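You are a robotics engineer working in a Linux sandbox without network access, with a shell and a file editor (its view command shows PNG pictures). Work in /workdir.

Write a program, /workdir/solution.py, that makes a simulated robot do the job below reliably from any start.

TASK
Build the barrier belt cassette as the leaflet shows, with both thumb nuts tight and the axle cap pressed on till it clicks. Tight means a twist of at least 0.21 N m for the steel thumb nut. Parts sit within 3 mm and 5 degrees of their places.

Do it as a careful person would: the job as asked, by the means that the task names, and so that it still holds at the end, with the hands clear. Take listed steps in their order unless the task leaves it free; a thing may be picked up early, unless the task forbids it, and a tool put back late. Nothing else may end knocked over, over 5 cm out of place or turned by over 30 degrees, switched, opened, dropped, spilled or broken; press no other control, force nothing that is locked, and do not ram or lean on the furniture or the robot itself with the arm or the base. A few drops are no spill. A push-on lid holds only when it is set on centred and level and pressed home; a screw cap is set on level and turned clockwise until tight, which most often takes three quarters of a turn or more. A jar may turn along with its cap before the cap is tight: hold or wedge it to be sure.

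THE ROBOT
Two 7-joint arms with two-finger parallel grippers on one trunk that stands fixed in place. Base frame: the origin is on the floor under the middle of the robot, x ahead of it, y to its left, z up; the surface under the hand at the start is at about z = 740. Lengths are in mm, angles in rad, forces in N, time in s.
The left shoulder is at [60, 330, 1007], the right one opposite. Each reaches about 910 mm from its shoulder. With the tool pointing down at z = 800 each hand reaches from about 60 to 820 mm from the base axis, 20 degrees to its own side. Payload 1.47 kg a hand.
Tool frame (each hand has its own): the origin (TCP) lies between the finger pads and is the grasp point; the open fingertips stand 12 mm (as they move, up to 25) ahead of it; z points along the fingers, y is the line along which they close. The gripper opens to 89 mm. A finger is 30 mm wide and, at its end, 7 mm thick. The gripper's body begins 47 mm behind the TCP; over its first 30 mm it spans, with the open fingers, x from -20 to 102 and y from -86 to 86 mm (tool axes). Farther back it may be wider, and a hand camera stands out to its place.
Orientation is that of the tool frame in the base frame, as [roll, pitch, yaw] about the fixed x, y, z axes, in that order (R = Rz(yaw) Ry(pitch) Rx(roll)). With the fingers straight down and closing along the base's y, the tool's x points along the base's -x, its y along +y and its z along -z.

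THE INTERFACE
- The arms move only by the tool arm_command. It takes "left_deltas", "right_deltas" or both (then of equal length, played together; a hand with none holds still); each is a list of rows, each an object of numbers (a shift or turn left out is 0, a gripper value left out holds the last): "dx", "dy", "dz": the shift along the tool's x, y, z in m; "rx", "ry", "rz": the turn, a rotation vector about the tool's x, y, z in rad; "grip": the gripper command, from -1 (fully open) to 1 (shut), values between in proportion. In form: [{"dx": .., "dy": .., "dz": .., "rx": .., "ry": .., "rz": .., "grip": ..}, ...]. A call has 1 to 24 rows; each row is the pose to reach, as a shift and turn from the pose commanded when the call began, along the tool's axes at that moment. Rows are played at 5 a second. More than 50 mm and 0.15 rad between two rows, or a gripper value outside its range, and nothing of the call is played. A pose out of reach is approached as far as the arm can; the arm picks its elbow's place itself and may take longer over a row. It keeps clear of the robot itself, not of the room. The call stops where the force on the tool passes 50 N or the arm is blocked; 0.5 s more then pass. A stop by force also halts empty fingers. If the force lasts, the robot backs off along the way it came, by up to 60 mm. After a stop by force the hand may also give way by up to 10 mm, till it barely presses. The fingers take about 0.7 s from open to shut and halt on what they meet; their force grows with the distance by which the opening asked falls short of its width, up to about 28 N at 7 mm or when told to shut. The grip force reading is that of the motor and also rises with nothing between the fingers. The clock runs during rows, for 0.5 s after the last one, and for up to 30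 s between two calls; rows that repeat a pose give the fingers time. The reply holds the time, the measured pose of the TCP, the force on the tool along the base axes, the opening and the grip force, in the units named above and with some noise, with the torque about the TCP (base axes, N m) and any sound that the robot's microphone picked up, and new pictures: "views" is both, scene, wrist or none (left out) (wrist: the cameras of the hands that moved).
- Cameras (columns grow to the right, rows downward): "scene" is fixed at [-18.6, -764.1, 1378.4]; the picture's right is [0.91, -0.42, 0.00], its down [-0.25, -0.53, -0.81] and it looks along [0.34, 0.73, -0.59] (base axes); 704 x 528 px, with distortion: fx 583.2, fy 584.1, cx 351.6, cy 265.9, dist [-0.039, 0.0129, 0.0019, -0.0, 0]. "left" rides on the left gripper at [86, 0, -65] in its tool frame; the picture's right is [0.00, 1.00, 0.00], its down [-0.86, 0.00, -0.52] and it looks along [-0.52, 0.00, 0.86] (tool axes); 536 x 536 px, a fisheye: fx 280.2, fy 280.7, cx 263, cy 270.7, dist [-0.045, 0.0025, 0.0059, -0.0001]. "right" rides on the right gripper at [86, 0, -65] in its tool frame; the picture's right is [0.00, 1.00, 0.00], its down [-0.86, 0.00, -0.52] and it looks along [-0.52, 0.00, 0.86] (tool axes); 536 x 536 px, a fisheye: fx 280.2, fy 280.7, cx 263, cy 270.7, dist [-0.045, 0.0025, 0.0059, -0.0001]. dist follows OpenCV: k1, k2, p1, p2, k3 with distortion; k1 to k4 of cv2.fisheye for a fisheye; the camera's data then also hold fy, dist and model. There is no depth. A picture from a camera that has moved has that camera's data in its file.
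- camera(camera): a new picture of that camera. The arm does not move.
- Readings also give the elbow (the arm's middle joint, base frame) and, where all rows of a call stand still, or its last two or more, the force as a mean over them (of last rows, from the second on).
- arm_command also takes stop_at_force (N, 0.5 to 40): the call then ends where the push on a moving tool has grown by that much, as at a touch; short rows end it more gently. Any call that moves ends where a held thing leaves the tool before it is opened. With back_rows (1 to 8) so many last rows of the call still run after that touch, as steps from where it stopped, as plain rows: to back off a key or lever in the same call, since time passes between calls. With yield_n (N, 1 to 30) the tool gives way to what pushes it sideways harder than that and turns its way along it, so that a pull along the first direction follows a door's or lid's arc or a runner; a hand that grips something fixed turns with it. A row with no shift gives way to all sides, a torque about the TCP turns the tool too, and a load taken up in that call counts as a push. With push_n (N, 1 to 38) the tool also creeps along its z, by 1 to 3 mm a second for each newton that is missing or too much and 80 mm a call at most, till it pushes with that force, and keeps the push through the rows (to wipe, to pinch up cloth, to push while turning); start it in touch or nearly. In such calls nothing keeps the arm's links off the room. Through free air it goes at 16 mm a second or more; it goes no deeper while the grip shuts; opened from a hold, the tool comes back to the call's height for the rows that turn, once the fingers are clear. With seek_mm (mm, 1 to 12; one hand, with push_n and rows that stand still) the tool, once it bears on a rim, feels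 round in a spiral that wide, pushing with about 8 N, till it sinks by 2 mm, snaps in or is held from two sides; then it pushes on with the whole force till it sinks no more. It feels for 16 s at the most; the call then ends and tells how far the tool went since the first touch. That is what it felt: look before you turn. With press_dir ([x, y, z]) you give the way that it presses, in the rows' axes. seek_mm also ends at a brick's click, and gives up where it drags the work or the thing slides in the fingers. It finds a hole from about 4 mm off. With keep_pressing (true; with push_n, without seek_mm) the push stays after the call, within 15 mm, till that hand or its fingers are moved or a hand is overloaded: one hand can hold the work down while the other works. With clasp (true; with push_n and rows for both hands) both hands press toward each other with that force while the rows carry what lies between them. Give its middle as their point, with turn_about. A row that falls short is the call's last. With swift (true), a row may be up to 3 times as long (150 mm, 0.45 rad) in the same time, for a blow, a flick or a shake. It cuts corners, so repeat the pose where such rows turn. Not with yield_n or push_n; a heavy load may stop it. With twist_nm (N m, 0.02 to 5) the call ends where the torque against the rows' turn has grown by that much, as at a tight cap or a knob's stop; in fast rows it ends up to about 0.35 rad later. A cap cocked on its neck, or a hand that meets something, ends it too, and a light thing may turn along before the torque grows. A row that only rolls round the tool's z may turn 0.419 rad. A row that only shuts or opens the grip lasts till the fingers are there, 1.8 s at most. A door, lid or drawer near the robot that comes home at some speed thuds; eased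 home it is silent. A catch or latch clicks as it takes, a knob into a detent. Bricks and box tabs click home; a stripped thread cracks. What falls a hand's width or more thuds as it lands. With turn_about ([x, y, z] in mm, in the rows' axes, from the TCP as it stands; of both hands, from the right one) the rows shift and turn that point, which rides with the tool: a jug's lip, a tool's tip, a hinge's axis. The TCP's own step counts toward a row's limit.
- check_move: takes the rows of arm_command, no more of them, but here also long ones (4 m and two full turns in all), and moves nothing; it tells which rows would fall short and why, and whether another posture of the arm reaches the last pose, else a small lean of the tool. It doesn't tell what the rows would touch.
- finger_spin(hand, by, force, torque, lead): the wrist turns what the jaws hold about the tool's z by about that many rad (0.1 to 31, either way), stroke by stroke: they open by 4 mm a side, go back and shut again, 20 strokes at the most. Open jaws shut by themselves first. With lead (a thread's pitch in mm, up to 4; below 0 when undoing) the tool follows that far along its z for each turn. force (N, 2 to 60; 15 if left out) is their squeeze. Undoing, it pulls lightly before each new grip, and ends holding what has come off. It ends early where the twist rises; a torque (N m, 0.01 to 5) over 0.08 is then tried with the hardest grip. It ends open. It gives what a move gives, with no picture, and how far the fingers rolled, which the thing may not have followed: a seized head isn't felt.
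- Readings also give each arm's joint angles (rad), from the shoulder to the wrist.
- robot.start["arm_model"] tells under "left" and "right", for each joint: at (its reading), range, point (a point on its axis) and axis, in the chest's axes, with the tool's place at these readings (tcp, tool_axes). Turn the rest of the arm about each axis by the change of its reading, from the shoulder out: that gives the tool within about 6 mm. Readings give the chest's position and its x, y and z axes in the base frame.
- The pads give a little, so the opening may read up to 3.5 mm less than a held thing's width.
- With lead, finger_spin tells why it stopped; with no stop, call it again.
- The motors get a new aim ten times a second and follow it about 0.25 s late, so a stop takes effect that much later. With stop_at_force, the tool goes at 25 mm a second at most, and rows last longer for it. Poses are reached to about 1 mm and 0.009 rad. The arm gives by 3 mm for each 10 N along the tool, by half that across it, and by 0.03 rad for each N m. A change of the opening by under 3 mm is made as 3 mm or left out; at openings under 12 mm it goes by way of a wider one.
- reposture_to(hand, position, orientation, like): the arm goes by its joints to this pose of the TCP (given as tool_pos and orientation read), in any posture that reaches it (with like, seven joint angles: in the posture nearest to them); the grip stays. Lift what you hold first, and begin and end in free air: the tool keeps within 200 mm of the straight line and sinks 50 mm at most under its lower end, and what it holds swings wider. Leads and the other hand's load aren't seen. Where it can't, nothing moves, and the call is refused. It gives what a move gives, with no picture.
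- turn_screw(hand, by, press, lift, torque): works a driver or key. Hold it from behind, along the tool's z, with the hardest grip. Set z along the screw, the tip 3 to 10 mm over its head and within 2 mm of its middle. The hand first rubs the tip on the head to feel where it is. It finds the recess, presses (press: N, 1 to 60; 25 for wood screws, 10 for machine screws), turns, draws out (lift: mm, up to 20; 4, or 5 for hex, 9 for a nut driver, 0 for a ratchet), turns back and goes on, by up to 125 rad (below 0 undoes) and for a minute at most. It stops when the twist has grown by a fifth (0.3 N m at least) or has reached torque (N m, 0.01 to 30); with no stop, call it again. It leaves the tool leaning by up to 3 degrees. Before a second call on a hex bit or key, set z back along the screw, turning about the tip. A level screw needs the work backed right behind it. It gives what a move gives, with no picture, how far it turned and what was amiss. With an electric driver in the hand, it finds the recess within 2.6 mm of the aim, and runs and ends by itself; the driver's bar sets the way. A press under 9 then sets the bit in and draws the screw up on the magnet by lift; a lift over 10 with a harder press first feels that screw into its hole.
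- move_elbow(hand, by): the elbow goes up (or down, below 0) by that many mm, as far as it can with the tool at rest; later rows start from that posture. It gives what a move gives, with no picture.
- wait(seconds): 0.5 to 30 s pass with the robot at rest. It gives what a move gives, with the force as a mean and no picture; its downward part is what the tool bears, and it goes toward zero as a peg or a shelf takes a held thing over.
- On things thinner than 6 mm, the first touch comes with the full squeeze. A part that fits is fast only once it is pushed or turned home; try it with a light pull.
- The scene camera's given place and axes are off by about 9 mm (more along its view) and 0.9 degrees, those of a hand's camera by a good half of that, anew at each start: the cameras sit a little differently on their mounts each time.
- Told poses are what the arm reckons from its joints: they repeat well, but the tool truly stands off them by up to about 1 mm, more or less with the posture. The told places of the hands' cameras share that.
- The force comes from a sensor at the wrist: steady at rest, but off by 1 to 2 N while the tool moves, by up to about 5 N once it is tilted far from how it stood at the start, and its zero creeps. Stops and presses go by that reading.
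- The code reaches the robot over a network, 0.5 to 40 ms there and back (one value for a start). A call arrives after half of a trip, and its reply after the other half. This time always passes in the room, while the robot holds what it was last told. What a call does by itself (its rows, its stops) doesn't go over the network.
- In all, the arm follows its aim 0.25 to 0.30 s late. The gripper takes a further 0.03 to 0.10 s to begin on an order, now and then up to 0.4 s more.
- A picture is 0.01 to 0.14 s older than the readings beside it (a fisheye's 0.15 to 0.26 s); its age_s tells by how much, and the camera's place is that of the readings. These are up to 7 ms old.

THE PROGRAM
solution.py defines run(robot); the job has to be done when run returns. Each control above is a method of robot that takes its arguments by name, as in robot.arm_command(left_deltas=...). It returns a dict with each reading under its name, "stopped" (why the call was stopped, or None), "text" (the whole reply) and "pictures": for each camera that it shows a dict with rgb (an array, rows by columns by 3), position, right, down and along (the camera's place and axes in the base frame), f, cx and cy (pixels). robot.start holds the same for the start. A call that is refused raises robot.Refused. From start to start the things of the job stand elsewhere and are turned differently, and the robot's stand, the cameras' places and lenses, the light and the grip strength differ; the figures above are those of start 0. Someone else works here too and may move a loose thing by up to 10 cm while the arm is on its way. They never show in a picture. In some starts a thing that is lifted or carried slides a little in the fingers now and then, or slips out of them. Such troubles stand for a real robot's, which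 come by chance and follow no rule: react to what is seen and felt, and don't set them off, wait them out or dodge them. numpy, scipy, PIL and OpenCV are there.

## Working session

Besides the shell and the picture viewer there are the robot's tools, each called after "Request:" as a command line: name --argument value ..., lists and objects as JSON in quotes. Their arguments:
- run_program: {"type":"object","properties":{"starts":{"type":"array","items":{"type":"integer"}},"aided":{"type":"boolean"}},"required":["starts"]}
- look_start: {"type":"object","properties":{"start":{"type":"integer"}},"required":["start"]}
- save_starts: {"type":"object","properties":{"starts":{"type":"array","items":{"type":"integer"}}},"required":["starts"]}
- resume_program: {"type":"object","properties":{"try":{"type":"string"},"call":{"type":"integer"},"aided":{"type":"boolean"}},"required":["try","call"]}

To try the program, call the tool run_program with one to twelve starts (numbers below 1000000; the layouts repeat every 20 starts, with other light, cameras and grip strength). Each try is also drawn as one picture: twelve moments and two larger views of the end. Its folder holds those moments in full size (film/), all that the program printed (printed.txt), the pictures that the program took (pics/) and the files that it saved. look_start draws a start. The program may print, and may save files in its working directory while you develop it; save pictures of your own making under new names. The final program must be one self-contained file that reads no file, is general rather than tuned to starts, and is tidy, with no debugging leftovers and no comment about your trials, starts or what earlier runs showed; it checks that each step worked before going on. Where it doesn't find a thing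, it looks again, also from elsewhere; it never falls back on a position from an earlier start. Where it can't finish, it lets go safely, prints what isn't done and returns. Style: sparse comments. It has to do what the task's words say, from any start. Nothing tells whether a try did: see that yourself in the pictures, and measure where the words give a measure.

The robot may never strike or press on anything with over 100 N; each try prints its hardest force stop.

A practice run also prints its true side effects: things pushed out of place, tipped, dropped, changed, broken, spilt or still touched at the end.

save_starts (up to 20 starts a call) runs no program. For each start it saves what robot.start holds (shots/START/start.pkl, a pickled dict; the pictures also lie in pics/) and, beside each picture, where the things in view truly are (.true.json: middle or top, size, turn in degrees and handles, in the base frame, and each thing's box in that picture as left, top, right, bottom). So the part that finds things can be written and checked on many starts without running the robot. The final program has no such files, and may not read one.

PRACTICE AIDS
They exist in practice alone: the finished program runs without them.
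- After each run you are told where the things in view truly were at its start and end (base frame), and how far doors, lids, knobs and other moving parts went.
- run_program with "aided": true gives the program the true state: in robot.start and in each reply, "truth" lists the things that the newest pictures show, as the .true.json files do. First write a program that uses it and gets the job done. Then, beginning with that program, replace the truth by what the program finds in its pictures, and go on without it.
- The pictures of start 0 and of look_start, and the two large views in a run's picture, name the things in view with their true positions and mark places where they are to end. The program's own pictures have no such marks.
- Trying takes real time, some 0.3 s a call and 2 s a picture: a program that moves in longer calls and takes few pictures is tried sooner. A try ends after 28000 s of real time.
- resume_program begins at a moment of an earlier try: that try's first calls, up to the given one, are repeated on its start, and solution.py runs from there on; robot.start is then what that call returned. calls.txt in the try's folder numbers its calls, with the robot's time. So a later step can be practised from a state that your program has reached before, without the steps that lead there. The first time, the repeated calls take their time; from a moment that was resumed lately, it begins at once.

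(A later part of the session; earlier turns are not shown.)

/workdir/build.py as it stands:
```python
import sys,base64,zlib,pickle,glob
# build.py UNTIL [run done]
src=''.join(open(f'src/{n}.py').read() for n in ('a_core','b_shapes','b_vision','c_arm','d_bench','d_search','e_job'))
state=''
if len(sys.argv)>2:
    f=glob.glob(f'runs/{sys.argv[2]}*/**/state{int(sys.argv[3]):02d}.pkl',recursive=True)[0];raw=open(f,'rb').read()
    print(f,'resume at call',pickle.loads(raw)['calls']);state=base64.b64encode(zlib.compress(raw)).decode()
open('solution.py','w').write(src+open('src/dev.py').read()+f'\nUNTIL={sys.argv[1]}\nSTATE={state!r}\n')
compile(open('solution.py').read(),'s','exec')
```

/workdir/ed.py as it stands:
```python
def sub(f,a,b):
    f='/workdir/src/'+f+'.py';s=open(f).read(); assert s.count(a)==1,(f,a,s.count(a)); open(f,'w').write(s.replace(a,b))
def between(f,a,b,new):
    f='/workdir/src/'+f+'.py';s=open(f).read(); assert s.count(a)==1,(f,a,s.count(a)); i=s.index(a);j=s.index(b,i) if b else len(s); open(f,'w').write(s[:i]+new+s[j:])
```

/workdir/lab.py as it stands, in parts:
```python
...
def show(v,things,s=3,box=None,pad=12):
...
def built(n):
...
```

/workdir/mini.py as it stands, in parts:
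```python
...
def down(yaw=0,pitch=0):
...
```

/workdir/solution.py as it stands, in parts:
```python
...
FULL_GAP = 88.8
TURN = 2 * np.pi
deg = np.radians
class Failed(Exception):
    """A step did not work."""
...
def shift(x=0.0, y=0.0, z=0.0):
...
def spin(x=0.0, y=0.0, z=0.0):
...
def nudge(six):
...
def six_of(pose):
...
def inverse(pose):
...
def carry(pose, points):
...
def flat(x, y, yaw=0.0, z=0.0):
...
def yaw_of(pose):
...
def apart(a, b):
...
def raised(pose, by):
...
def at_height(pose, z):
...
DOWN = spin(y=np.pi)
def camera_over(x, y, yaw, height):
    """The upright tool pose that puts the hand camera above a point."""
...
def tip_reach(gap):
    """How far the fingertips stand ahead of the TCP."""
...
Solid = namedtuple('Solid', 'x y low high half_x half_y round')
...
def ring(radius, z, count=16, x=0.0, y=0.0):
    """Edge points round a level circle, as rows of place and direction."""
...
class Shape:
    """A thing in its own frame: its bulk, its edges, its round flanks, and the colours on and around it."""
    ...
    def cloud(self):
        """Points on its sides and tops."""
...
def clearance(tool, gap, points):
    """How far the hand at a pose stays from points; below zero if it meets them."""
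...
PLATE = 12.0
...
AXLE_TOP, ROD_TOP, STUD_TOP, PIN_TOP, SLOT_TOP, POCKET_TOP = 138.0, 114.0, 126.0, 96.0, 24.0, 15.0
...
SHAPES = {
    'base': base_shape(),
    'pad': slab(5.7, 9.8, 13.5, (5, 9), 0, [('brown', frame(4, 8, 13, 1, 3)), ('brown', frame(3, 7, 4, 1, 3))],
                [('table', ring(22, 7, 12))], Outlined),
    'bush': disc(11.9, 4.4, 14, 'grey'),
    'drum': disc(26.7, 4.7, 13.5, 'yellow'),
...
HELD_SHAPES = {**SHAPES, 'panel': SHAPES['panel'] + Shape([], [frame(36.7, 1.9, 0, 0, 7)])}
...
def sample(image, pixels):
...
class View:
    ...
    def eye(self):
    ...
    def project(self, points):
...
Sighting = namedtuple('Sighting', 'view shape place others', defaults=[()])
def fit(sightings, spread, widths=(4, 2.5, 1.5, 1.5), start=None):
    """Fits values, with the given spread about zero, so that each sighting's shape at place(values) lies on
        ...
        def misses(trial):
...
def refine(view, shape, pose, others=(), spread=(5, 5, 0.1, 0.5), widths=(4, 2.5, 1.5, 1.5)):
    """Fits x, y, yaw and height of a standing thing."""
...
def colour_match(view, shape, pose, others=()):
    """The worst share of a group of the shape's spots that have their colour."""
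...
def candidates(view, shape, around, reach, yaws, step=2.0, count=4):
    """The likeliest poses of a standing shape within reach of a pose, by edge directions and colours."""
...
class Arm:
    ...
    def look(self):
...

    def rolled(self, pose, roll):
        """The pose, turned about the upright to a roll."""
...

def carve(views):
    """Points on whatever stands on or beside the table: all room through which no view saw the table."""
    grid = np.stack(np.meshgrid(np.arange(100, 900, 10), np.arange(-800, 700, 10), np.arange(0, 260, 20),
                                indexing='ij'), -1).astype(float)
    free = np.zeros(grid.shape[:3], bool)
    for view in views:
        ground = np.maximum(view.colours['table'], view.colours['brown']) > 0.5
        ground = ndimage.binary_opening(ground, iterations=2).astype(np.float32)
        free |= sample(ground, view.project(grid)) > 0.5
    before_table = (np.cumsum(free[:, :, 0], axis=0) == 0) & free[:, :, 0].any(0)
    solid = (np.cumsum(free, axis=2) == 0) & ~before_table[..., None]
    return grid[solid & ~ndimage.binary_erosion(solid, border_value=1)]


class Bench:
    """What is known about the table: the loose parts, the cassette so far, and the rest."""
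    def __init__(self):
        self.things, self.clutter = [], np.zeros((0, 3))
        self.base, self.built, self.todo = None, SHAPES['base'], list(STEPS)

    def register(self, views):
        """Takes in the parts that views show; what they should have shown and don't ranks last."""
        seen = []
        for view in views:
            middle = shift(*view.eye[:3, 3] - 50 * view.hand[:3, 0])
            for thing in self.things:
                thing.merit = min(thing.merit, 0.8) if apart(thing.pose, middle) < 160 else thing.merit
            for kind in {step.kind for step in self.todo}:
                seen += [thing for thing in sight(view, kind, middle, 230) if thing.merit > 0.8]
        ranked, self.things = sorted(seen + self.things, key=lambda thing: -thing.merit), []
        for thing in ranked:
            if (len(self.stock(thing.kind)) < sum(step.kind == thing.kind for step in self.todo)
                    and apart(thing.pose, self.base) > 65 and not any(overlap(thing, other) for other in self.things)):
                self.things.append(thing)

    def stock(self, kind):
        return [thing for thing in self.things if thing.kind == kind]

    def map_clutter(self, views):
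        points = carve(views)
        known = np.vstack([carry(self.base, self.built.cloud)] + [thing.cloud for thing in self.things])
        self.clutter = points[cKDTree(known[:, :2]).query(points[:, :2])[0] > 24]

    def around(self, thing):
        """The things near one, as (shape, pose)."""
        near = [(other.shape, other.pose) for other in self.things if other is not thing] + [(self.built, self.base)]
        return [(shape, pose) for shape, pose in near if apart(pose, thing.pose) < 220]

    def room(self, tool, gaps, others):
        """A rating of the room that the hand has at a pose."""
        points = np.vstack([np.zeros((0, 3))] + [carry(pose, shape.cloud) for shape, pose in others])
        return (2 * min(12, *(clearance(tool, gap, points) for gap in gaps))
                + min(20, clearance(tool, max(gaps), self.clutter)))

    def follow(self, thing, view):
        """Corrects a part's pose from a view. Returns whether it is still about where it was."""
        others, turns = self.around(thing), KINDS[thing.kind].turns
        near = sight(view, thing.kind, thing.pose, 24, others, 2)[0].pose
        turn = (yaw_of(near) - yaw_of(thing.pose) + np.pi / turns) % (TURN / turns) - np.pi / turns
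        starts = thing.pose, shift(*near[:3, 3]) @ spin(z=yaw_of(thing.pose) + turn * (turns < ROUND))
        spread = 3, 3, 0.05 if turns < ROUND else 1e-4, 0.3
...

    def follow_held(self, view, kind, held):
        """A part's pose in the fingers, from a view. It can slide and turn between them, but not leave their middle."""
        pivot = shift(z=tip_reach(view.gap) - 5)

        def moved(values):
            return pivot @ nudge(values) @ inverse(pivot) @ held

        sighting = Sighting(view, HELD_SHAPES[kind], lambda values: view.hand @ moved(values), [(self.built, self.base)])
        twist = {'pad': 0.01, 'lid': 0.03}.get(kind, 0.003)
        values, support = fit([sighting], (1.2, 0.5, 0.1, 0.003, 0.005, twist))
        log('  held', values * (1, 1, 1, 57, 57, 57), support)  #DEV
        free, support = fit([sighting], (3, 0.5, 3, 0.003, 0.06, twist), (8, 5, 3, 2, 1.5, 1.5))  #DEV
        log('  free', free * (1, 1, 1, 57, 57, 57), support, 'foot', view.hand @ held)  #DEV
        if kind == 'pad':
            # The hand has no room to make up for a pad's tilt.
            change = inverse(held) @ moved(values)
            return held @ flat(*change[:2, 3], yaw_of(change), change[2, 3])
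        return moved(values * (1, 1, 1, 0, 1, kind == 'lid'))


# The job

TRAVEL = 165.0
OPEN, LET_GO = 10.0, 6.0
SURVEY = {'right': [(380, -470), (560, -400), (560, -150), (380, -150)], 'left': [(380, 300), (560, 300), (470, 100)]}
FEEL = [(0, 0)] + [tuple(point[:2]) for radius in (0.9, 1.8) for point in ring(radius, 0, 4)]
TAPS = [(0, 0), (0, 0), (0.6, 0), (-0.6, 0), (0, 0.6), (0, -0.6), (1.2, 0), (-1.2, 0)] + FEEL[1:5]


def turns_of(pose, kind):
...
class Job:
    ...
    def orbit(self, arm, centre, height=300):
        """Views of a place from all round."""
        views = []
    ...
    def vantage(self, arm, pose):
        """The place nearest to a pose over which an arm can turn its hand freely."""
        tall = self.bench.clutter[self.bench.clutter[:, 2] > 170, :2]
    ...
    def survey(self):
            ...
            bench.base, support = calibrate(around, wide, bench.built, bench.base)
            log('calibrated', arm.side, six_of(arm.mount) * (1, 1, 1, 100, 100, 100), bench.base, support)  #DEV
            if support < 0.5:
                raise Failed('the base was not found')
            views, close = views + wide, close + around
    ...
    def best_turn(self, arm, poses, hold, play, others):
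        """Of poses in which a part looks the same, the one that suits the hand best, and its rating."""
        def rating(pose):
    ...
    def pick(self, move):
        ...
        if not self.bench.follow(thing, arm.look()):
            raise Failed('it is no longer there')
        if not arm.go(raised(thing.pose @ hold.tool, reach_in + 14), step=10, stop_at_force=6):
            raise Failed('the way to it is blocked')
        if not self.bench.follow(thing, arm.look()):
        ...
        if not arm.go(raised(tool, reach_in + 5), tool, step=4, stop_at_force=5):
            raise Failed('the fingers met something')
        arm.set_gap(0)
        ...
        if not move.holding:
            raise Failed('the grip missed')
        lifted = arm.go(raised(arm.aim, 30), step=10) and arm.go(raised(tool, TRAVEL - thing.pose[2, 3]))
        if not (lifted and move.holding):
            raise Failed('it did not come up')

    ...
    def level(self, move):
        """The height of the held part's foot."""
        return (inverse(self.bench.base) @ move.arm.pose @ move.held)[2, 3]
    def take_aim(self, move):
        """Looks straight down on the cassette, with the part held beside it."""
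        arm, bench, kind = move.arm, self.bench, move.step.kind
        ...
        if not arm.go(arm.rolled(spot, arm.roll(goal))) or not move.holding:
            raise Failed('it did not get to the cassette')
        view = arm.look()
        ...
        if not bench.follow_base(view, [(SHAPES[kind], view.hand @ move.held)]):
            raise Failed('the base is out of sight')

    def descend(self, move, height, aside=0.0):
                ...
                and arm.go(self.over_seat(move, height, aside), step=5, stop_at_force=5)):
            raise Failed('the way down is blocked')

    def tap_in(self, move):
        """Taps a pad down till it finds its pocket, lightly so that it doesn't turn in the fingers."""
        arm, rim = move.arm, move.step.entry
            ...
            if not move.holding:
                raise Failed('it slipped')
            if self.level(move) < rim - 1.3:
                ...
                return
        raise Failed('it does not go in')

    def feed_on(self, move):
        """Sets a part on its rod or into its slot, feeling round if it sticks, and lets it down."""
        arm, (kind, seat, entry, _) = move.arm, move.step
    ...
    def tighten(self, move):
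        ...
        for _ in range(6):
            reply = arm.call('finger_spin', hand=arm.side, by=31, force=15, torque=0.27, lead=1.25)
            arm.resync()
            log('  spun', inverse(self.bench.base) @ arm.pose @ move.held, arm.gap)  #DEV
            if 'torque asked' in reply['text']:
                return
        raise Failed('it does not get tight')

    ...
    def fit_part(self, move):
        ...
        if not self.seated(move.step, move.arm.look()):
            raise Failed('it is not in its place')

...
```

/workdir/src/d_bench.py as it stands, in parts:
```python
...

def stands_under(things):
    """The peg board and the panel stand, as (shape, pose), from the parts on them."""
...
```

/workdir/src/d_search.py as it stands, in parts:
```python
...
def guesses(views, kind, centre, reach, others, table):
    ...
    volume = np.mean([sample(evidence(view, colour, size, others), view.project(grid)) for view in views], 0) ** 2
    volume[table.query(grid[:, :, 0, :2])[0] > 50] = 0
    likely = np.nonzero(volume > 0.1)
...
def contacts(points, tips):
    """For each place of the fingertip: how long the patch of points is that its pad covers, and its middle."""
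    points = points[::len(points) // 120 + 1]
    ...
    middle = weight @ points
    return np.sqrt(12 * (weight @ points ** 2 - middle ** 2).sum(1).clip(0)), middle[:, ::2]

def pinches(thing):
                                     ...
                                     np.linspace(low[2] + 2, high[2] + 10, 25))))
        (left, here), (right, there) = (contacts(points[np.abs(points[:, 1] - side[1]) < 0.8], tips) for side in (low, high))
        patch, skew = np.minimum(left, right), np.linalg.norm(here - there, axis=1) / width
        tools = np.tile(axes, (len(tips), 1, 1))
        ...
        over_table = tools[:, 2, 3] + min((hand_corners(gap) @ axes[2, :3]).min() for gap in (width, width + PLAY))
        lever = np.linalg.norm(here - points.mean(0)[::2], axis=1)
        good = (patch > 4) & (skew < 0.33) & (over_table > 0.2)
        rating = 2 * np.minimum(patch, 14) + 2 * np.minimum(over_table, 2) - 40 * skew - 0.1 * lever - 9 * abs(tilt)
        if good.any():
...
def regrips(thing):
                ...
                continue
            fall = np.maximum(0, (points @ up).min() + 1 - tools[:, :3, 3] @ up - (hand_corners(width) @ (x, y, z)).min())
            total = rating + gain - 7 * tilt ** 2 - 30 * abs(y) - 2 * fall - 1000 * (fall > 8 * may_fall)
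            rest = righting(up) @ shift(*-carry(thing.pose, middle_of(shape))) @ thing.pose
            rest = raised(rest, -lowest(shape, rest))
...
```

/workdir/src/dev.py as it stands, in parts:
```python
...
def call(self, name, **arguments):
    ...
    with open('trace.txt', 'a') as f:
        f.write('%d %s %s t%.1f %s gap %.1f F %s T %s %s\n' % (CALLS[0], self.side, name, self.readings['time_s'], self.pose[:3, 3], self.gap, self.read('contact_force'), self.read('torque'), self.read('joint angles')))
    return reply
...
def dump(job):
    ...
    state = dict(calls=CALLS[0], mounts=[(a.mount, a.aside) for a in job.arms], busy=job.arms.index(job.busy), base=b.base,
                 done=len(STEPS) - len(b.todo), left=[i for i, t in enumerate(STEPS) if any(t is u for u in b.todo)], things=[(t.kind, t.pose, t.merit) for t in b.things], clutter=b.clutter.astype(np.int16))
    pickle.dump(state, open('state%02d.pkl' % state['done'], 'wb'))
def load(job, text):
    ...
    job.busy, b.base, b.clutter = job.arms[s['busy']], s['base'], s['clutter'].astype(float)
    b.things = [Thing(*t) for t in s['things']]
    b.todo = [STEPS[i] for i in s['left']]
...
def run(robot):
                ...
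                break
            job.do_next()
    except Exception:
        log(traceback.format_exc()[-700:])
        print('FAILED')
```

```bash
cd /workdir && cat > p.py <<'E'
from ed import *
sub('d_search','''    """For each place of the fingertip: how long the patch of points is that its pad covers, and its middle."""''','''    """For each place of the fingertip: the length of the patch of points that its pad covers, their share, their middle."""''')
sub('d_search','''sum(1).clip(0)), middle[:, ::2]''','''sum(1).clip(0)), covered.mean(1), middle[:, ::2]''')
sub('d_search','''        (left, here), (right, there) = (contacts(points[np.abs(points[:, 1] - side[1]) < 0.8], tips) for side in (low, high))
''','''        (left, share, here), (right, _, there) = (contacts(points[np.abs(points[:, 1] - side[1]) < 0.8], tips)
                                                  for side in (low, high))
''')
sub('d_search','''        lever = np.linalg.norm(here - points.mean(0)[::2], axis=1)
''','')
sub('d_search','''rating = 2 * np.minimum(patch, 14) + 2 * np.minimum(over_table, 2) - 40 * skew - 0.1 * lever - 9 * abs(tilt)''',
'''rating = 2 * np.minimum(patch, 14) + 12 * share + 2 * np.minimum(over_table, 2) - 30 * skew - 9 * abs(tilt)''')
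between('d_search','''            fall = np.maximum(0''','''            rest = righting(up)''','''            spare = tools[:, :3, 3] @ up + (hand_corners(width) @ (x, y, z)).min() - (points @ up).min() - 1
            total = rating + gain - 7 * tilt ** 2 - 30 * abs(y) + np.interp(spare, (-8, 0, 60), (-16, 0, 6))
            total[spare < -8 * may_fall] = -1000
''')
between('d_bench','''def carve(views):''','''def stands_under''','''def carve(views):
    """Points on whatever stands on or beside the table, which is all room through which no view saw the table,
    and which cells of the table are clear."""
    grid = np.concatenate(np.broadcast_arrays(CELLS[:, :, None], np.arange(0, 260, 20)[:, None]), -1)[..., :3]
    free = np.zeros(grid.shape[:3], bool)
    for view in views:
        ground = np.maximum(view.colours['table'], view.colours['brown']) > 0.5
        ground = ndimage.binary_opening(ground, iterations=2).astype(np.float32)
        free |= sample(ground, view.project(grid)) > 0.5
    before_table = (np.cumsum(free[:, :, 0], axis=0) == 0) & free[:, :, 0].any(0)
    solid = (np.cumsum(free, axis=2) == 0) & ~before_table[..., None]
    return grid[solid & ~ndimage.binary_erosion(solid, border_value=1)], free[:, :, 0]


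''')
sub('d_bench','''def carve(views):''','''CELLS = np.stack(np.meshgrid(np.arange(100.0, 900, 10), np.arange(-800.0, 700, 10), indexing='ij'), -1)


def carve(views):''')
sub('d_bench','''        self.things, self.clutter = [], np.zeros((0, 3))
''','''        self.things, self.stands, self.clutter, self.table = [], [], np.zeros((0, 3)), None
''')
between('d_bench','''    def register(self''','''    def around(self''','''    def register(self, views):
        """Takes in the parts that views show."""
        seen = []
        for view, kind in product(views, KINDS):
            middle = shift(*(view.eye - 50 * view.hand[:, :1])[:2, 3], KINDS[kind].foot)
            seen += [thing for thing in sight(view, kind, middle, 230) if thing.merit > 0.8]
        for thing in sorted(seen, key=lambda thing: -thing.merit):
            if self.lacks(thing.kind) and apart(thing.pose, self.base) > 65 and not any(
                    overlap(thing, other) for other in self.things):
                self.things.append(thing)
        self.stands = stands_under(self.things)

    def stock(self, kind):
        return [thing for thing in self.things if thing.kind == kind]

    def lacks(self, kind):
        return len(self.stock(kind)) < sum(step.kind == kind for step in self.todo)

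    def forget(self, thing):
        self.things = [other for other in self.things if other is not thing]

    def map_clutter(self, views):
        points, clear = carve(views)
        known = cKDTree(np.vstack([carry(self.base, self.built.cloud)] + [thing.cloud for thing in self.things])[:, :2])
        self.clutter = points[known.query(points[:, :2])[0] > 24]
        self.table = clear | (known.query(CELLS)[0] <= 24)

    def known(self, but=None):
        """All that is known by its shape, as (shape, pose)."""
        return [(thing.shape, thing.pose) for thing in self.things if thing is not but] + [(self.built, self.base)] + self.stands

    def obstacles(self, but):
        return np.vstack([carry(pose, shape.cloud) for shape, pose in self.known(but)] + [self.clutter])

    def free_spots(self, thing):
        """Places on the table with their room to spare round a part."""
        spots = CELLS[::2, ::2].reshape(-1, 2)
        to_edge = 10 * ndimage.distance_transform_edt(np.pad(self.table, 1))[1:-1:2, 1:-1:2].ravel()
        room = np.minimum(to_edge, cKDTree(self.obstacles(thing)[:, :2]).query(spots)[0])
        room -= np.hypot(*thing.shape.cloud[:, :2].T).max()
        return spots[room > 15], room[room > 15]

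    def free_slots(self, thing):
        """The poses that a panel can take in the stand."""
        slots = [raised(pose, PLATE) for shape, pose in self.stands if shape.height == STAND_TOP]
        slots = [slot for slot in slots if all(apart(slot, other.pose) > 20 for other in self.things if other is not thing)]
        return [slot @ spin(z=turn) for slot in slots for turn in (0, np.pi)]

''')
sub('d_bench','''        near = [(other.shape, other.pose) for other in self.things if other is not thing] + [(self.built, self.base)]
        return [(shape, pose) for shape, pose in near if apart(pose, thing.pose) < 220]''','''        return [(shape, pose) for shape, pose in self.known(thing) if shape.rims and apart(pose, thing.pose) < 220]''')
between('d_bench','''    def follow_held(''',None,'''    def follow_held(self, view, kind, held):
        """A part's pose in the fingers, from a view. It can slide and turn between them, but not leave their middle."""
        pivot = shift(z=tip_reach(view.gap) - 5)

        def moved(values):
            return pivot @ nudge(values) @ inverse(pivot) @ held

        sighting = Sighting(view, HELD_SHAPES[kind], lambda values: view.hand @ moved(values), [(self.built, self.base)])
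        twist = {'pad': 0.01, 'lid': 0.03}.get(kind, 0.003)
        values, support = fit([sighting], (1.2, 0.5, 2 if kind == 'panel' else 0.1, 0.003, 0.005, twist), (5, 4, 2.5, 1.5, 1.5))
        log('  held', values * (1, 1, 1, 57, 57, 57), support)  #DEV
        if kind == 'pad':
            # The hand has no room to make up for a pad's tilt.
            change = inverse(held) @ moved(values)
            return held @ flat(*change[:2, 3], yaw_of(change), change[2, 3])
        return moved(values * (1, 1, 1, 0, 1, kind == 'lid'))

    def seated(self, step, view):
        shape = SHAPES[step.kind]
        seat, others = self.base @ step.seat, [(self.built, self.base)]
        pose, support = refine(view, shape, seat, others, (0.6, 0.6, 0.03, 2))
        colour = colour_match(view, Shape([], [], spots=shape.spots[:1]), pose, others)
        log('  seated', inverse(seat) @ pose, support, colour)  #DEV
        return support > 0.4 and colour > 0.4 and abs(pose[2, 3] - seat[2, 3]) < 4

    def tick_off(self, step):
        self.built += SHAPES[step.kind].moved(step.seat)
        self.todo = [other for other in self.todo if other is not step]
''')
sub('d_search','''table.query(grid[:, :, 0, :2])[0] > 50''','''cKDTree(CELLS[table]).query(grid[:, :, 0, :2])[0] > 15''')
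sub('d_bench','''np.concatenate(np.broadcast_arrays(CELLS[:, :, None], np.arange(0, 260, 20)[:, None]), -1)[..., :3]''','''np.pad(CELLS, ((0, 0), (0, 0), (0, 1)))[:, :, None] + np.outer(np.arange(0, 260, 20), (0, 0, 1))''')
sub('d_bench','''shift(*(view.eye - 50 * view.hand[:, :1])[:2, 3], KINDS[kind].foot)''','''shift(*view.eye[:2, 3] - 50 * view.hand[:2, 0], KINDS[kind].foot)''')
sub('c_arm','''    def rolled(self, pose, roll):''','''    def awkwardness(self, tool):
        """The strain of a tool pose, with the wrist's turn and the tool's lean counted in."""
        margin, lean = np.degrees(np.pi - abs(self.roll(tool) - np.pi)), np.hypot(*tool[:2, 2])
        outward = tool[:2, 2] @ (np.cos(self.bearing(tool)), np.sin(self.bearing(tool)))
        twist = 0.2 * max(0, (100 if self.reach(tool) < 260 or lean > 0.3 else 60) - margin) + 2 * max(0, 12 - margin)
        return self.strain(tool) + twist + 60 * max(0, outward - 0.35)

    def rolled(self, pose, roll):''')
E
python3 p.py
cat > src/e_job.py <<'E'


# The job

TRAVEL, HIGH = 165.0, 260.0
OPEN, LET_GO = 10.0, 6.0
SURVEY = {'right': [(380, -470), (560, -400), (560, -150), (380, -150)], 'left': [(380, 300), (560, 300), (470, 100)]}
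FEEL = [(0, 0)] + [tuple(point[:2]) for radius in (0.9, 1.8) for point in ring(radius, 0, 4)]
TAPS = [(0, 0), (0, 0), (0.6, 0), (-0.6, 0), (0, 0.6), (0, -0.6), (1.2, 0), (-1.2, 0)] + FEEL[1:5]


class Stuck(Exception):
    """The job can't go on."""


def turns_of(pose, kind):
    count = KINDS[kind].turns
    return [pose @ spin(z=turn * TURN / count) for turn in range(count)]


@dataclass
class Move:
    """One part on its way. Seat is in the base's frame, held is the part's pose in the tool's,
    and rest is how the part is to stand if it is set down."""
    arm: Arm
    thing: Thing
    hold: Hold
    step: Step = None
    seat: np.ndarray = None
    rest: np.ndarray = field(default_factory=shift)
    held: np.ndarray = None

    @property
    def tool(self):
        return self.thing.pose @ self.hold.tool

    @property
    def holding(self):
        return self.held is not None and abs(self.arm.gap - self.hold.width) < 2.5


class Job:
    def __init__(self, robot):
        readings = dict(robot.start)
        self.arms = [Arm(robot, side, readings) for side in ('right', 'left')]
        self.bench, self.busy, self.misses = Bench(), None, []

    def use(self, arm):
        if self.busy not in (None, arm):
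            self.busy.rise(HIGH)
            self.busy.park()
        self.busy = arm

    # Looking round

    def scan(self, arm):
        self.use(arm)
        views = []
        for x, y in SURVEY[arm.side]:
            arm.swing(camera_over(x, y, -arm.sign * TURN / 4, 375))
            views.append(arm.look())
        return views

    def orbit(self, arm, centre, radius, height):
        """Views of a place from all round."""
        poses = [camera_over(*centre[:2, 3], arm.bearing(centre) + deg(roll), height - lower) @ shift(x=radius)
                 for roll, lower in ((60, 0), (140, 35), (220, 0), (300, 35))[::arm.sign]]
        arm.swing(poses[0])
        views = []
        for pose in poses:
            arm.go(pose)
            views.append(arm.look())
        return views

    def vantage(self, arm, pose):
        """The place nearest to a pose over which an arm can turn its hand freely."""
        tall = self.bench.clutter[self.bench.clutter[:, 2] > 170, :2]
        for share in np.linspace(0, 1, 16):
            spot = shift(*pose[:2, 3] * (1 - share) + share * np.array([420, 150 * arm.sign]))
            if not arm.strain(spot @ DOWN) and 270 < arm.reach(spot @ DOWN) < 590 and np.hypot(*(tall - spot[:2, 3]).T).min() > 145:
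                break
        return spot

    def survey(self):
        bench, views, close = self.bench, [], []
        for arm in self.arms:
            arm.park()
        for arm in self.arms:
            wide = self.scan(arm)
            if bench.base is None:
                finds = [candidates(view, bench.built, shift(440, -50), 250, np.arange(72) * TURN / 72, 3, 1)[0]
                         for view in wide]
                bench.base = max(finds, key=lambda find: find[1])[0]
            around = self.orbit(arm, bench.base, 20, 300)
            bench.base, support = calibrate(around, wide, bench.built, bench.base)
            log('calibrated', arm.side, six_of(arm.mount) * (1, 1, 1, 100, 100, 100), bench.base, support)  #DEV
            if support < 0.5:
                raise Stuck('the base was not found')
            views, close = views + wide, close + around
        bench.register(views)
        bench.map_clutter(views + close)
        for arm in self.arms:
            while arm.aside < 530 and np.hypot(*(bench.clutter[:, :2] - (400, (arm.aside + 25) * arm.sign)).T).min() > 90:
                arm.aside += 25

    def look_round(self, place):
        """Views of a place from all round, by the arm that gets nearest."""
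        arm = min(self.arms, key=lambda arm: apart(self.vantage(arm, place), place) - 30 * (arm is self.busy))
        self.use(arm)
        arm.rise(HIGH)
        arm.set_gap(FULL_GAP)
        centre = self.vantage(arm, place)
        views = self.orbit(arm, centre, 115, 325)
        nearest = min(views, key=lambda view: apart(view.eye, self.bench.base))
        if apart(nearest.eye, self.bench.base) < 130:
            self.bench.follow_base(nearest)
        return views, centre

    def find(self, kind, place, views, centre):
        """Searches for a missing part from where it was last, and on over the whole table."""
        bench, best = self.bench, Thing(kind, place)
        spots = CELLS[bench.table & (CELLS[..., 0] < 700)]
        while True:
            thing = search(views, kind, centre, 230, bench.known(), bench.table)
            if thing.merit > 0.3 and apart(thing.pose, centre) > 70:
                thing = search(self.look_round(thing.pose)[0], kind, thing.pose, 80, bench.known(), bench.table, [thing.pose])
            log('  found', kind, carry(thing.pose, middle_of(thing.shape)), 'up', thing.pose[:3, 2], thing.merit, np.round(getattr(thing, 'info', 0), 2))  #DEV
            best = max(best, thing, key=lambda thing: thing.merit)
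            spots = spots[np.minimum(np.hypot(*(spots - centre[:2, 3]).T), np.hypot(*(spots - place[:2, 3]).T) + 50) > 190]
            if best.merit > 0.62 or not len(spots):
                break
            nearest = spots[np.hypot(*(spots - best.pose[:2, 3]).T).argmin()]
            place = shift(*spots[np.hypot(*(spots - nearest).T) < 200].mean(0))
            views, centre = self.look_round(place)
        if best.merit < 0.42:
            raise Stuck(f'the {kind} is nowhere on the table')
        bench.things.append(best)
        return best

    # Planning

    def drawback(self, arm, tool):
        """What speaks against a tool pose, grips that have missed there included."""
        return arm.awkwardness(tool) + sum(10 + 60 * (other is arm and np.abs(tool - miss)[:3, :3].max() < 0.4)
                                           for other, miss in self.misses if apart(tool, miss) < 25)

    def best_turn(self, arm, poses, hold, play, others):
        """Of poses in which a part looks the same, the one that suits the hand best, and its rating."""
        def rating(pose):
            tool = pose @ hold.tool
            return self.bench.room(tool, (hold.width, hold.width + play), others) - self.drawback(arm, tool)
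        return max(((rating(pose), pose) for pose in poses), key=lambda pair: pair[0])

    def next_steps(self):
        """The two pads go in either order."""
        return [step for step in self.bench.todo if step.hold] or self.bench.todo[:1]

    def plan(self):
        """The best choice of arm, part and hold for the next step."""
        bench, plans = self.bench, []
        for arm, step in product(self.arms, self.next_steps()):
            seats = turns_of(bench.base @ step.seat, step.kind)[:1 if step.hold else None]
            for hold in [step.hold] if step.hold else KINDS[step.kind].holds:
                at_seat, seat = self.best_turn(arm, seats, hold, LET_GO, [] if step.hold else [(bench.built, bench.base)])
                for thing in bench.stock(step.kind):
                    near = [(shape, pose) for shape, pose in bench.known(thing) if apart(pose, thing.pose) < 220]
                    at_part, pose = self.best_turn(arm, turns_of(thing.pose, step.kind), hold, OPEN, near)
                    rating = 2 * at_seat + at_part + 5 * (arm is self.busy) - 0.3 * max(0, -arm.sign * pose[1, 3] - 20)
                    plans.append((rating, pose, Move(arm, thing, hold, step, inverse(bench.base) @ seat)))
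        rating, pose, move = max(plans, key=lambda plan: plan[0])
        move.thing.pose = pose
        return move

    def cramped(self, move):
        """Whether the usual hold has no room, or has missed twice."""
        room = clearance(move.tool, move.hold.width + OPEN, self.bench.obstacles(move.thing))
        log('  room', room)  #DEV
        return room < 1 or sum(apart(move.tool, miss) < 25 for _, miss in self.misses) > 1

    def plan_regrip(self, thing):
        """The best way to take a part that lies wrong or has no room."""
        others, own = self.bench.obstacles(thing), carry(thing.pose, WHOLE_SHAPES[thing.kind].skin(4))
        others = others[np.hypot(*(others[:, :2] - thing.pose[:2, 3]).T) < 350]
        best, bar = None, -np.inf
        for rating, tool, width, rest in regrips(thing):
            if rating <= bar:
                break
            arm = min(self.arms, key=lambda arm: self.drawback(arm, tool) - 3 * (arm is self.busy))
            rating -= self.drawback(arm, tool)
            if rating <= bar or clearance(tool, width + PLAY, own) < 0.5:
                continue
            room = min(clearance(tool, gap, others) for gap in (width, width + PLAY))
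            rating += np.interp(room, (-4, 0, 1, 5), (-200, -60, -20, 0))
            move = Move(arm, thing, Hold(inverse(thing.pose) @ tool, width), rest=rest)
            if rating > bar and room > -4 and thing.kind == 'panel':
                rating += min(0, self.plan_set_down(move, inverse(move.hold.tool))[0])
            if rating > bar and room > -4:
                best, bar = move, rating
        if best is None:
            raise Stuck(f'the {thing.kind} lies where the hand can\'t get at it')
        log('  regrip', best.arm.side, bar, best.tool, 'tilt', np.degrees(np.arctan2(best.tool[2, 0], -best.tool[2, 2])), 'width', best.hold.width, 'rest', best.rest[2, :3], 'room', clearance(best.tool, best.hold.width + PLAY, others))  #DEV
        return best

    def plan_set_down(self, move, held):
        """The rating and pose of the best place for a part: a free spot, or for an upright panel a slot of the stand."""
        bench, arm, thing = self.bench, move.arm, move.thing
        places = [(0, slot) for slot in bench.free_slots(thing) if thing.kind == 'panel' and abs(move.rest[2, 2]) > 0.99]
        if not places:
            spots, room = bench.free_spots(thing)
            ratings = np.minimum(room, 80) / 2 - 40 - np.abs(np.hypot(*(spots - arm.shoulder).T) - 430) / 10
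            ratings -= np.hypot(*(spots - arm.pose[:2, 3]).T) / 30 + np.maximum(0, -arm.sign * spots[:, 1]) / 10
            places = [(ratings[index], flat(*spots[index], yaw))
                      for index in np.argsort(-ratings)[:32:4] for yaw in np.arange(12) * TURN / 12]
        others = bench.obstacles(thing)

        def rate(rating, place):
            pose = place @ (move.rest if place[2, 3] == 0 else np.eye(4) if move.rest[2, 2] > 0 else flipped(thing.shape, shift()))
            tool = pose @ inverse(held)
            room = clearance(tool, move.hold.width + PLAY, others)
            return rating + np.interp(room, (-4, 0, 3, 15), (-200, -60, -10, 0)) - arm.awkwardness(tool), pose
        return max((rate(*place) for place in places), key=lambda pair: pair[0])

    # Picking up and setting down

    def close_on(self, move, tool):
        """Shuts the fingers on a part and lifts it."""
        arm = move.arm
        arm.set_gap(0)
        move.held = nudge(six_of(inverse(arm.pose) @ tool) * (1, 0, 1, 0, 1, 0)) @ inverse(move.hold.tool)
        log('  gripped', arm.gap, arm.read('contact_force'))  #DEV
        if not move.step and arm.gap > 0.6 * move.hold.width:
            move.hold = move.hold._replace(width=arm.gap)
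        if not move.holding:
            raise Failed('the grip missed')
        foot = lowest(move.thing.shape, move.thing.pose)
        if move.step:
            lifted = arm.go(raised(arm.aim, 30), step=10) and arm.go(raised(tool, TRAVEL - foot))
        else:
            lifted = arm.go(raised(arm.aim, TRAVEL - foot), step=5, stop_at_force=15)
        if not (lifted and move.holding):
            raise Failed('it did not come up')

    def pick(self, move):
        arm, hold, thing = move.arm, move.hold, move.thing
        self.use(arm)
        arm.rise(TRAVEL + 45)
        arm.swing(at_height(move.tool, TRAVEL + 45))
        arm.set_gap(hold.width + OPEN)
        reach_in = thing.shape.height - hold.tool[2, 3] + tip_reach(hold.width)
        if not self.bench.follow(thing, arm.look()):
            raise Failed('it is no longer there')
        if not arm.go(raised(move.tool, reach_in + 14), step=10, stop_at_force=6):
            raise Failed('the way to it is blocked')
        if not self.bench.follow(thing, arm.look()):
            raise Failed('it is no longer there')
        if not arm.go(raised(move.tool, reach_in + 5), move.tool, step=4, stop_at_force=5):
            raise Failed('the fingers met something')
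        self.close_on(move, move.tool)

    def come_over(self, arm, tool):
        """Goes high above a tool pose, turning the hand while it is upright."""
        return arm.go(upright(arm.aim, HIGH), upright(tool, HIGH), at_height(tool, HIGH))

    def pick_stray(self, move):
        arm, tool = move.arm, move.tool
        self.use(arm)
        arm.rise(HIGH)
        arm.swing(upright(tool, HIGH))
        arm.set_gap(move.hold.width + PLAY)
        if not (self.come_over(arm, tool) and arm.go(raised(tool, 12), step=10, stop_at_force=6)):
            raise Failed('the way to it is blocked')
        arm.look()  #DEV
        if not arm.go(tool, step=2, stop_at_force=5):
            if arm.pose[2, 3] > tool[2, 3] + 3:
                raise Failed('the fingers met something')
        self.close_on(move, tool)

    def set_down(self, move):
        """Stands a held part on the table or in the stand, and returns where."""
        arm, bench = move.arm, self.bench
        rating, pose = self.plan_set_down(move, move.held)
        log('  set down', rating, pose, pose @ inverse(move.held))  #DEV
        if not (self.come_over(arm, pose @ inverse(move.held)) and move.holding):
            raise Failed('it did not get to a free place')
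        arm.look()  #DEV
        if lowest(move.thing.shape, pose) > 1:
            if pose[2, 2] < 0:
                pose, move.held = flipped(move.thing.shape, pose), flipped(move.thing.shape, move.held)
            move.held = bench.follow_held(arm.look(), 'panel', move.held)
            move.seat = inverse(bench.base) @ pose
            self.feed_on(move, STAND_TOP)
        else:
            tool = pose @ inverse(move.held)
            tool = raised(tool, max(0, -carry(tool, hand_corners(move.hold.width))[:, 2].min()))
            if arm.go(raised(tool, 14), step=10, stop_at_force=5):
                arm.go(raised(tool, -3), step=1.5, stop_at_force=3)
            log('  touched', arm.pose[2, 3] - tool[2, 3], arm.force)  #DEV
        if not move.holding:
            raise Failed('it slipped')
        arm.look()  #DEV
        self.let_go(move, PLAY)
        return pose

    def let_go(self, move, play=LET_GO):
        arm = move.arm
        move.held = None
        arm.set_gap(min(FULL_GAP, max(arm.gap, move.hold.width + play)))
        if not arm.go(at_height(arm.aim, max(AXLE_TOP + 45, arm.aim[2, 3] + 40)), step=5, stop_at_force=8):
            raise Failed('the hand caught on something')

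    # Fitting

    def over_seat(self, move, height, x=0.0, y=0.0):
        """The tool's pose with the part's foot at a height over its seat, and off it along the tool's x and y."""
        tool = self.bench.base @ at_height(move.seat, height) @ inverse(move.held)
        return shift(*upright(tool, 0)[:3, :2] @ (x, y)) @ tool

    def level(self, move):
        """The height of the held part's foot."""
        return (inverse(self.bench.base) @ move.arm.pose @ move.held)[2, 3]

    def take_aim(self, move):
        """Looks straight down on the cassette, with the part held beside it."""
        arm, bench, kind = move.arm, self.bench, move.step.kind
        goal = self.over_seat(move, TRAVEL)
        spot = goal.copy()
        spot[:2, 3] = (flat(*bench.base[:2, 3], yaw_of(goal)) @ shift(x=95 if kind == 'lid' else 80))[:2, 3]
        if not arm.go(arm.rolled(spot, arm.roll(goal))) or not move.holding:
            raise Failed('it did not get to the cassette')
        view = arm.look()
        move.held = bench.follow_held(view, kind, move.held)
        if not bench.follow_base(view, [(SHAPES[kind], view.hand @ move.held)]):
            raise Failed('the base is out of sight')

    def descend(self, move, height, aside=0.0):
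        arm = move.arm
        if not (arm.go(self.over_seat(move, TRAVEL, aside), self.over_seat(move, AXLE_TOP + 12, aside))
                and arm.go(self.over_seat(move, height, aside), step=5, stop_at_force=5)):
            raise Failed('the way down is blocked')

    def tap_in(self, move):
        """Taps a pad down till it finds its pocket, lightly so that it doesn't turn in the fingers."""
        arm, rim = move.arm, move.step.entry
        self.descend(move, rim + 15, aside=-3)
        free = arm.torque
        if not arm.go(self.over_seat(move, rim + 9, -1.5), self.over_seat(move, rim + 4), step=3, stop_at_force=6):
            raise Failed('the way down is blocked')
        for x, y in TAPS:
            arm.go(self.over_seat(move, rim + 8, x, y), self.over_seat(move, rim + 4, x, y))
            if not move.holding:
                raise Failed('it slipped')
            arm.resync()
            view = arm.look()
            self.bench.follow_seat(view, move.seat, [(SHAPES['pad'], view.hand @ move.held)])
            hover, rubbing = arm.force, (arm.torque - free)[1]
            if abs(rubbing) > 0.12:
                # Lean the palm away from the rod that it rubs on.
                move.held = move.held @ spin(*move.hold.tool[:3, 1] * deg(-0.4) * np.sign(rubbing))
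            rows = [self.over_seat(move, rim + 1.2, x, y)]
            for depth in (1.2, 2.4, 3.6):
                arm.play(rows + [self.over_seat(move, rim - depth, x, y)] * 2)
                rows = []
                if not move.holding:
                    raise Failed('it slipped')
                if hover[2] - arm.force[2] > 2:
                    break
            log('  tap', x, y, depth, self.level(move), rubbing, 'F', arm.force - hover)  #DEV
            if self.level(move) < rim - 1.3:
                return
        raise Failed('it does not go in')

    def feed_on(self, move, entry):
        """Sets a part on its rod or into its slot, feeling round if it sticks, and lets it down."""
        arm, kind = move.arm, move.thing.kind
        shallow = kind in ('nut', 'cap')
        self.descend(move, entry + 10)
        for x, y in FEEL:
            arm.go(self.over_seat(move, max(entry, min(self.level(move), entry + 7)) + 3, x, y))
            free = arm.go(self.over_seat(move, entry - (4 if shallow else 7), x, y), step=1.5, stop_at_force=7)
            log('  enter', x, y, free, self.level(move), arm.force, arm.read('torque'))  #DEV
            if not move.holding:
                raise Failed('it slipped')
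            if self.level(move) < entry - (0.8 if shallow else 3.5):
                break
        else:
            raise Failed('it does not go in')
        # The palm must stay above the axle, so the lowest rings slide the rest of the way, as does a part that binds.
        bottom = max(move.seat[2, 3] - 2, AXLE_TOP + 5 - 47 - move.hold.tool[2, 3] if kind in ('bush', 'drum') else 0)
        if free and not shallow and arm.go(self.over_seat(move, min(bottom + 8, entry - 7), x, y), step=5, stop_at_force=8):
            arm.go(self.over_seat(move, bottom, x, y), step=1.5, stop_at_force=6)
        log('  lowered', self.level(move), bottom, arm.force)  #DEV

    def lift_out(self, move):
        if move.holding and lowest(move.thing.shape, move.arm.pose @ move.held) < TRAVEL - 5:
            move.arm.go(raised(move.arm.aim, TRAVEL - self.level(move)), step=5, stop_at_force=15)

    def insert(self, move):
        for last in (False, True):
            try:
                self.take_aim(move)
                return self.tap_in(move) if move.step.kind == 'pad' else self.feed_on(move, move.step.entry)
            except Failed as trouble:
                log('  trouble', trouble, move.arm.pose, move.arm.gap, move.arm.force)  #DEV
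                if last or not move.holding:
                    raise
                self.lift_out(move)

    def tighten(self, move):
        arm = move.arm
        for _ in range(6):
            reply = arm.call('finger_spin', hand=arm.side, by=31, force=15, torque=0.27, lead=1.25)
            arm.resync()
            log('  spun', inverse(self.bench.base) @ arm.pose @ move.held, arm.gap)  #DEV
            if 'torque asked' in reply['text']:
                return
        raise Failed('it does not get tight')

    def press(self, move):
        """Presses the cap with shut fingers till it clicks."""
        arm, top = move.arm, self.bench.base @ move.seat
        move.held = None
        arm.set_gap(move.hold.width + LET_GO)
        hover = upright(top @ move.hold.tool, top[2, 3] + move.thing.shape.height + tip_reach(0) + 14)
        for _ in range(3):
            arm.go(hover)
            arm.set_gap(0)
            arm.go(raised(hover, -16), step=2, stop_at_force=4)
            log('  touch', arm.pose)  #DEV
            arm.play([arm.aim] * 14, push_n=38)
            heard = arm.readings['text']
            log('  pressed', arm.pose, arm.read('contact_force'))  #DEV
            arm.go(raised(arm.aim, 50))
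            arm.resync()
            log('  off', arm.pose, arm.read('contact_force'))  #DEV
            if 'snap' in heard or 'click' in heard:
                return
        raise Failed('it does not click')

    def fit_part(self, move):
        self.pick(move)
        self.insert(move)
        if move.step.kind == 'nut':
            self.tighten(move)
        if move.step.kind == 'cap':
            self.press(move)
        self.let_go(move)
        view = move.arm.look()
        self.bench.follow_base(view, [(move.thing.shape, self.bench.base @ move.step.seat)])
        if not self.bench.seated(move.step, view):
            raise Failed('it is not in its place')

    # Putting things right

    def back_off(self, move):
        """Frees the hand after a failure. Returns about where the part is now."""
        arm, place = move.arm, move.thing.pose if move.held is None else move.arm.pose
        if move.held is None:
            self.misses.append((arm, move.tool))
        try:
            if move.holding and move.step:
                self.lift_out(move)
                return self.set_down(move)
            if move.holding:
                arm.go(at_height(arm.aim, 10), step=5, stop_at_force=4)
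            self.let_go(move, PLAY)
        except Failed as trouble:
            log('  back off', trouble, arm.pose, arm.gap)  #DEV
            move.held, place = None, arm.pose
            arm.set_gap(min(FULL_GAP, move.hold.width + PLAY))
            arm.go(at_height(arm.aim, HIGH), step=5, stop_at_force=20)
        return place

    def next_move(self, kind, place):
        """What to do next for a kind of part; nothing if the missing one has fallen into its seat."""
        bench = self.bench
        if bench.lacks(kind):
            views, centre = self.look_round(place)
            for step in self.next_steps() if kind not in ('nut', 'cap') else []:
                if sum(apart(view.eye, bench.base) < 200 and bench.seated(step, view) for view in views) > 1:
                    return bench.tick_off(step)
            thing = self.find(kind, place, views, centre)
            if not thing.ready:
                return self.plan_regrip(thing)
        move = self.plan()
        return self.plan_regrip(move.thing) if self.cramped(move) else move

    def do_next(self):
        bench, self.misses = self.bench, []
        kind, place = bench.todo[0].kind, bench.base
        for _ in range(12):
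            move = self.next_move(kind, place)
            if move is None:
                return
            log(len(STEPS) - len(bench.todo), kind, move.step and move.step.seat[:2, 3], move.arm.side, move.thing.pose, move.arm.readings['time_s'])  #DEV
            try:
                if move.step:
                    self.fit_part(move)
                    return bench.tick_off(move.step)
                self.pick_stray(move)
                place = self.set_down(move)
            except Failed as trouble:
                log('  TROUBLE', trouble, move.arm.pose, move.arm.gap, move.arm.read('contact_force'))  #DEV
                move.arm.look()  #DEV
                place = self.back_off(move)
            finally:
                bench.forget(move.thing)
        raise Stuck(f'the {kind} does not go into its place')

    def clear_away(self):
        for arm in sorted(self.arms, key=lambda arm: arm is not self.busy):
            arm.rise(HIGH)
            arm.park()


def run(robot):
    job = Job(robot)
    try:
        job.survey()
        while job.bench.todo:
            job.do_next()
    except (Failed, Stuck) as trouble:
        print(f'Stopped: {trouble}. Not fitted: {", ".join(step.kind for step in job.bench.todo)}.')
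    job.clear_away()
E
python3 - <<'E'
s=open('/workdir/src/dev.py').read()
s=s.replace("clutter=b.clutter.astype(np.int16))","clutter=b.clutter.astype(np.int16), table=b.table, stands=[([tuple(x) for x in sh.solids], p) for sh, p in b.stands])")
s=s.replace("    b.things = [Thing","    b.table, b.stands = s['table'], [(Shape([Solid(*x) for x in sh], []), p) for sh, p in s['stands']]\n    b.things = [Thing")
s=s.replace("            job.do_next()\n","            job.do_next()\n        job.clear_away()\n")
open('/workdir/src/dev.py','w').write(s)
E
python3 build.py 19; python3 -m pyflakes solution.py 2>&1 | head
```

```text
python3.13: No module named pyflakes
```

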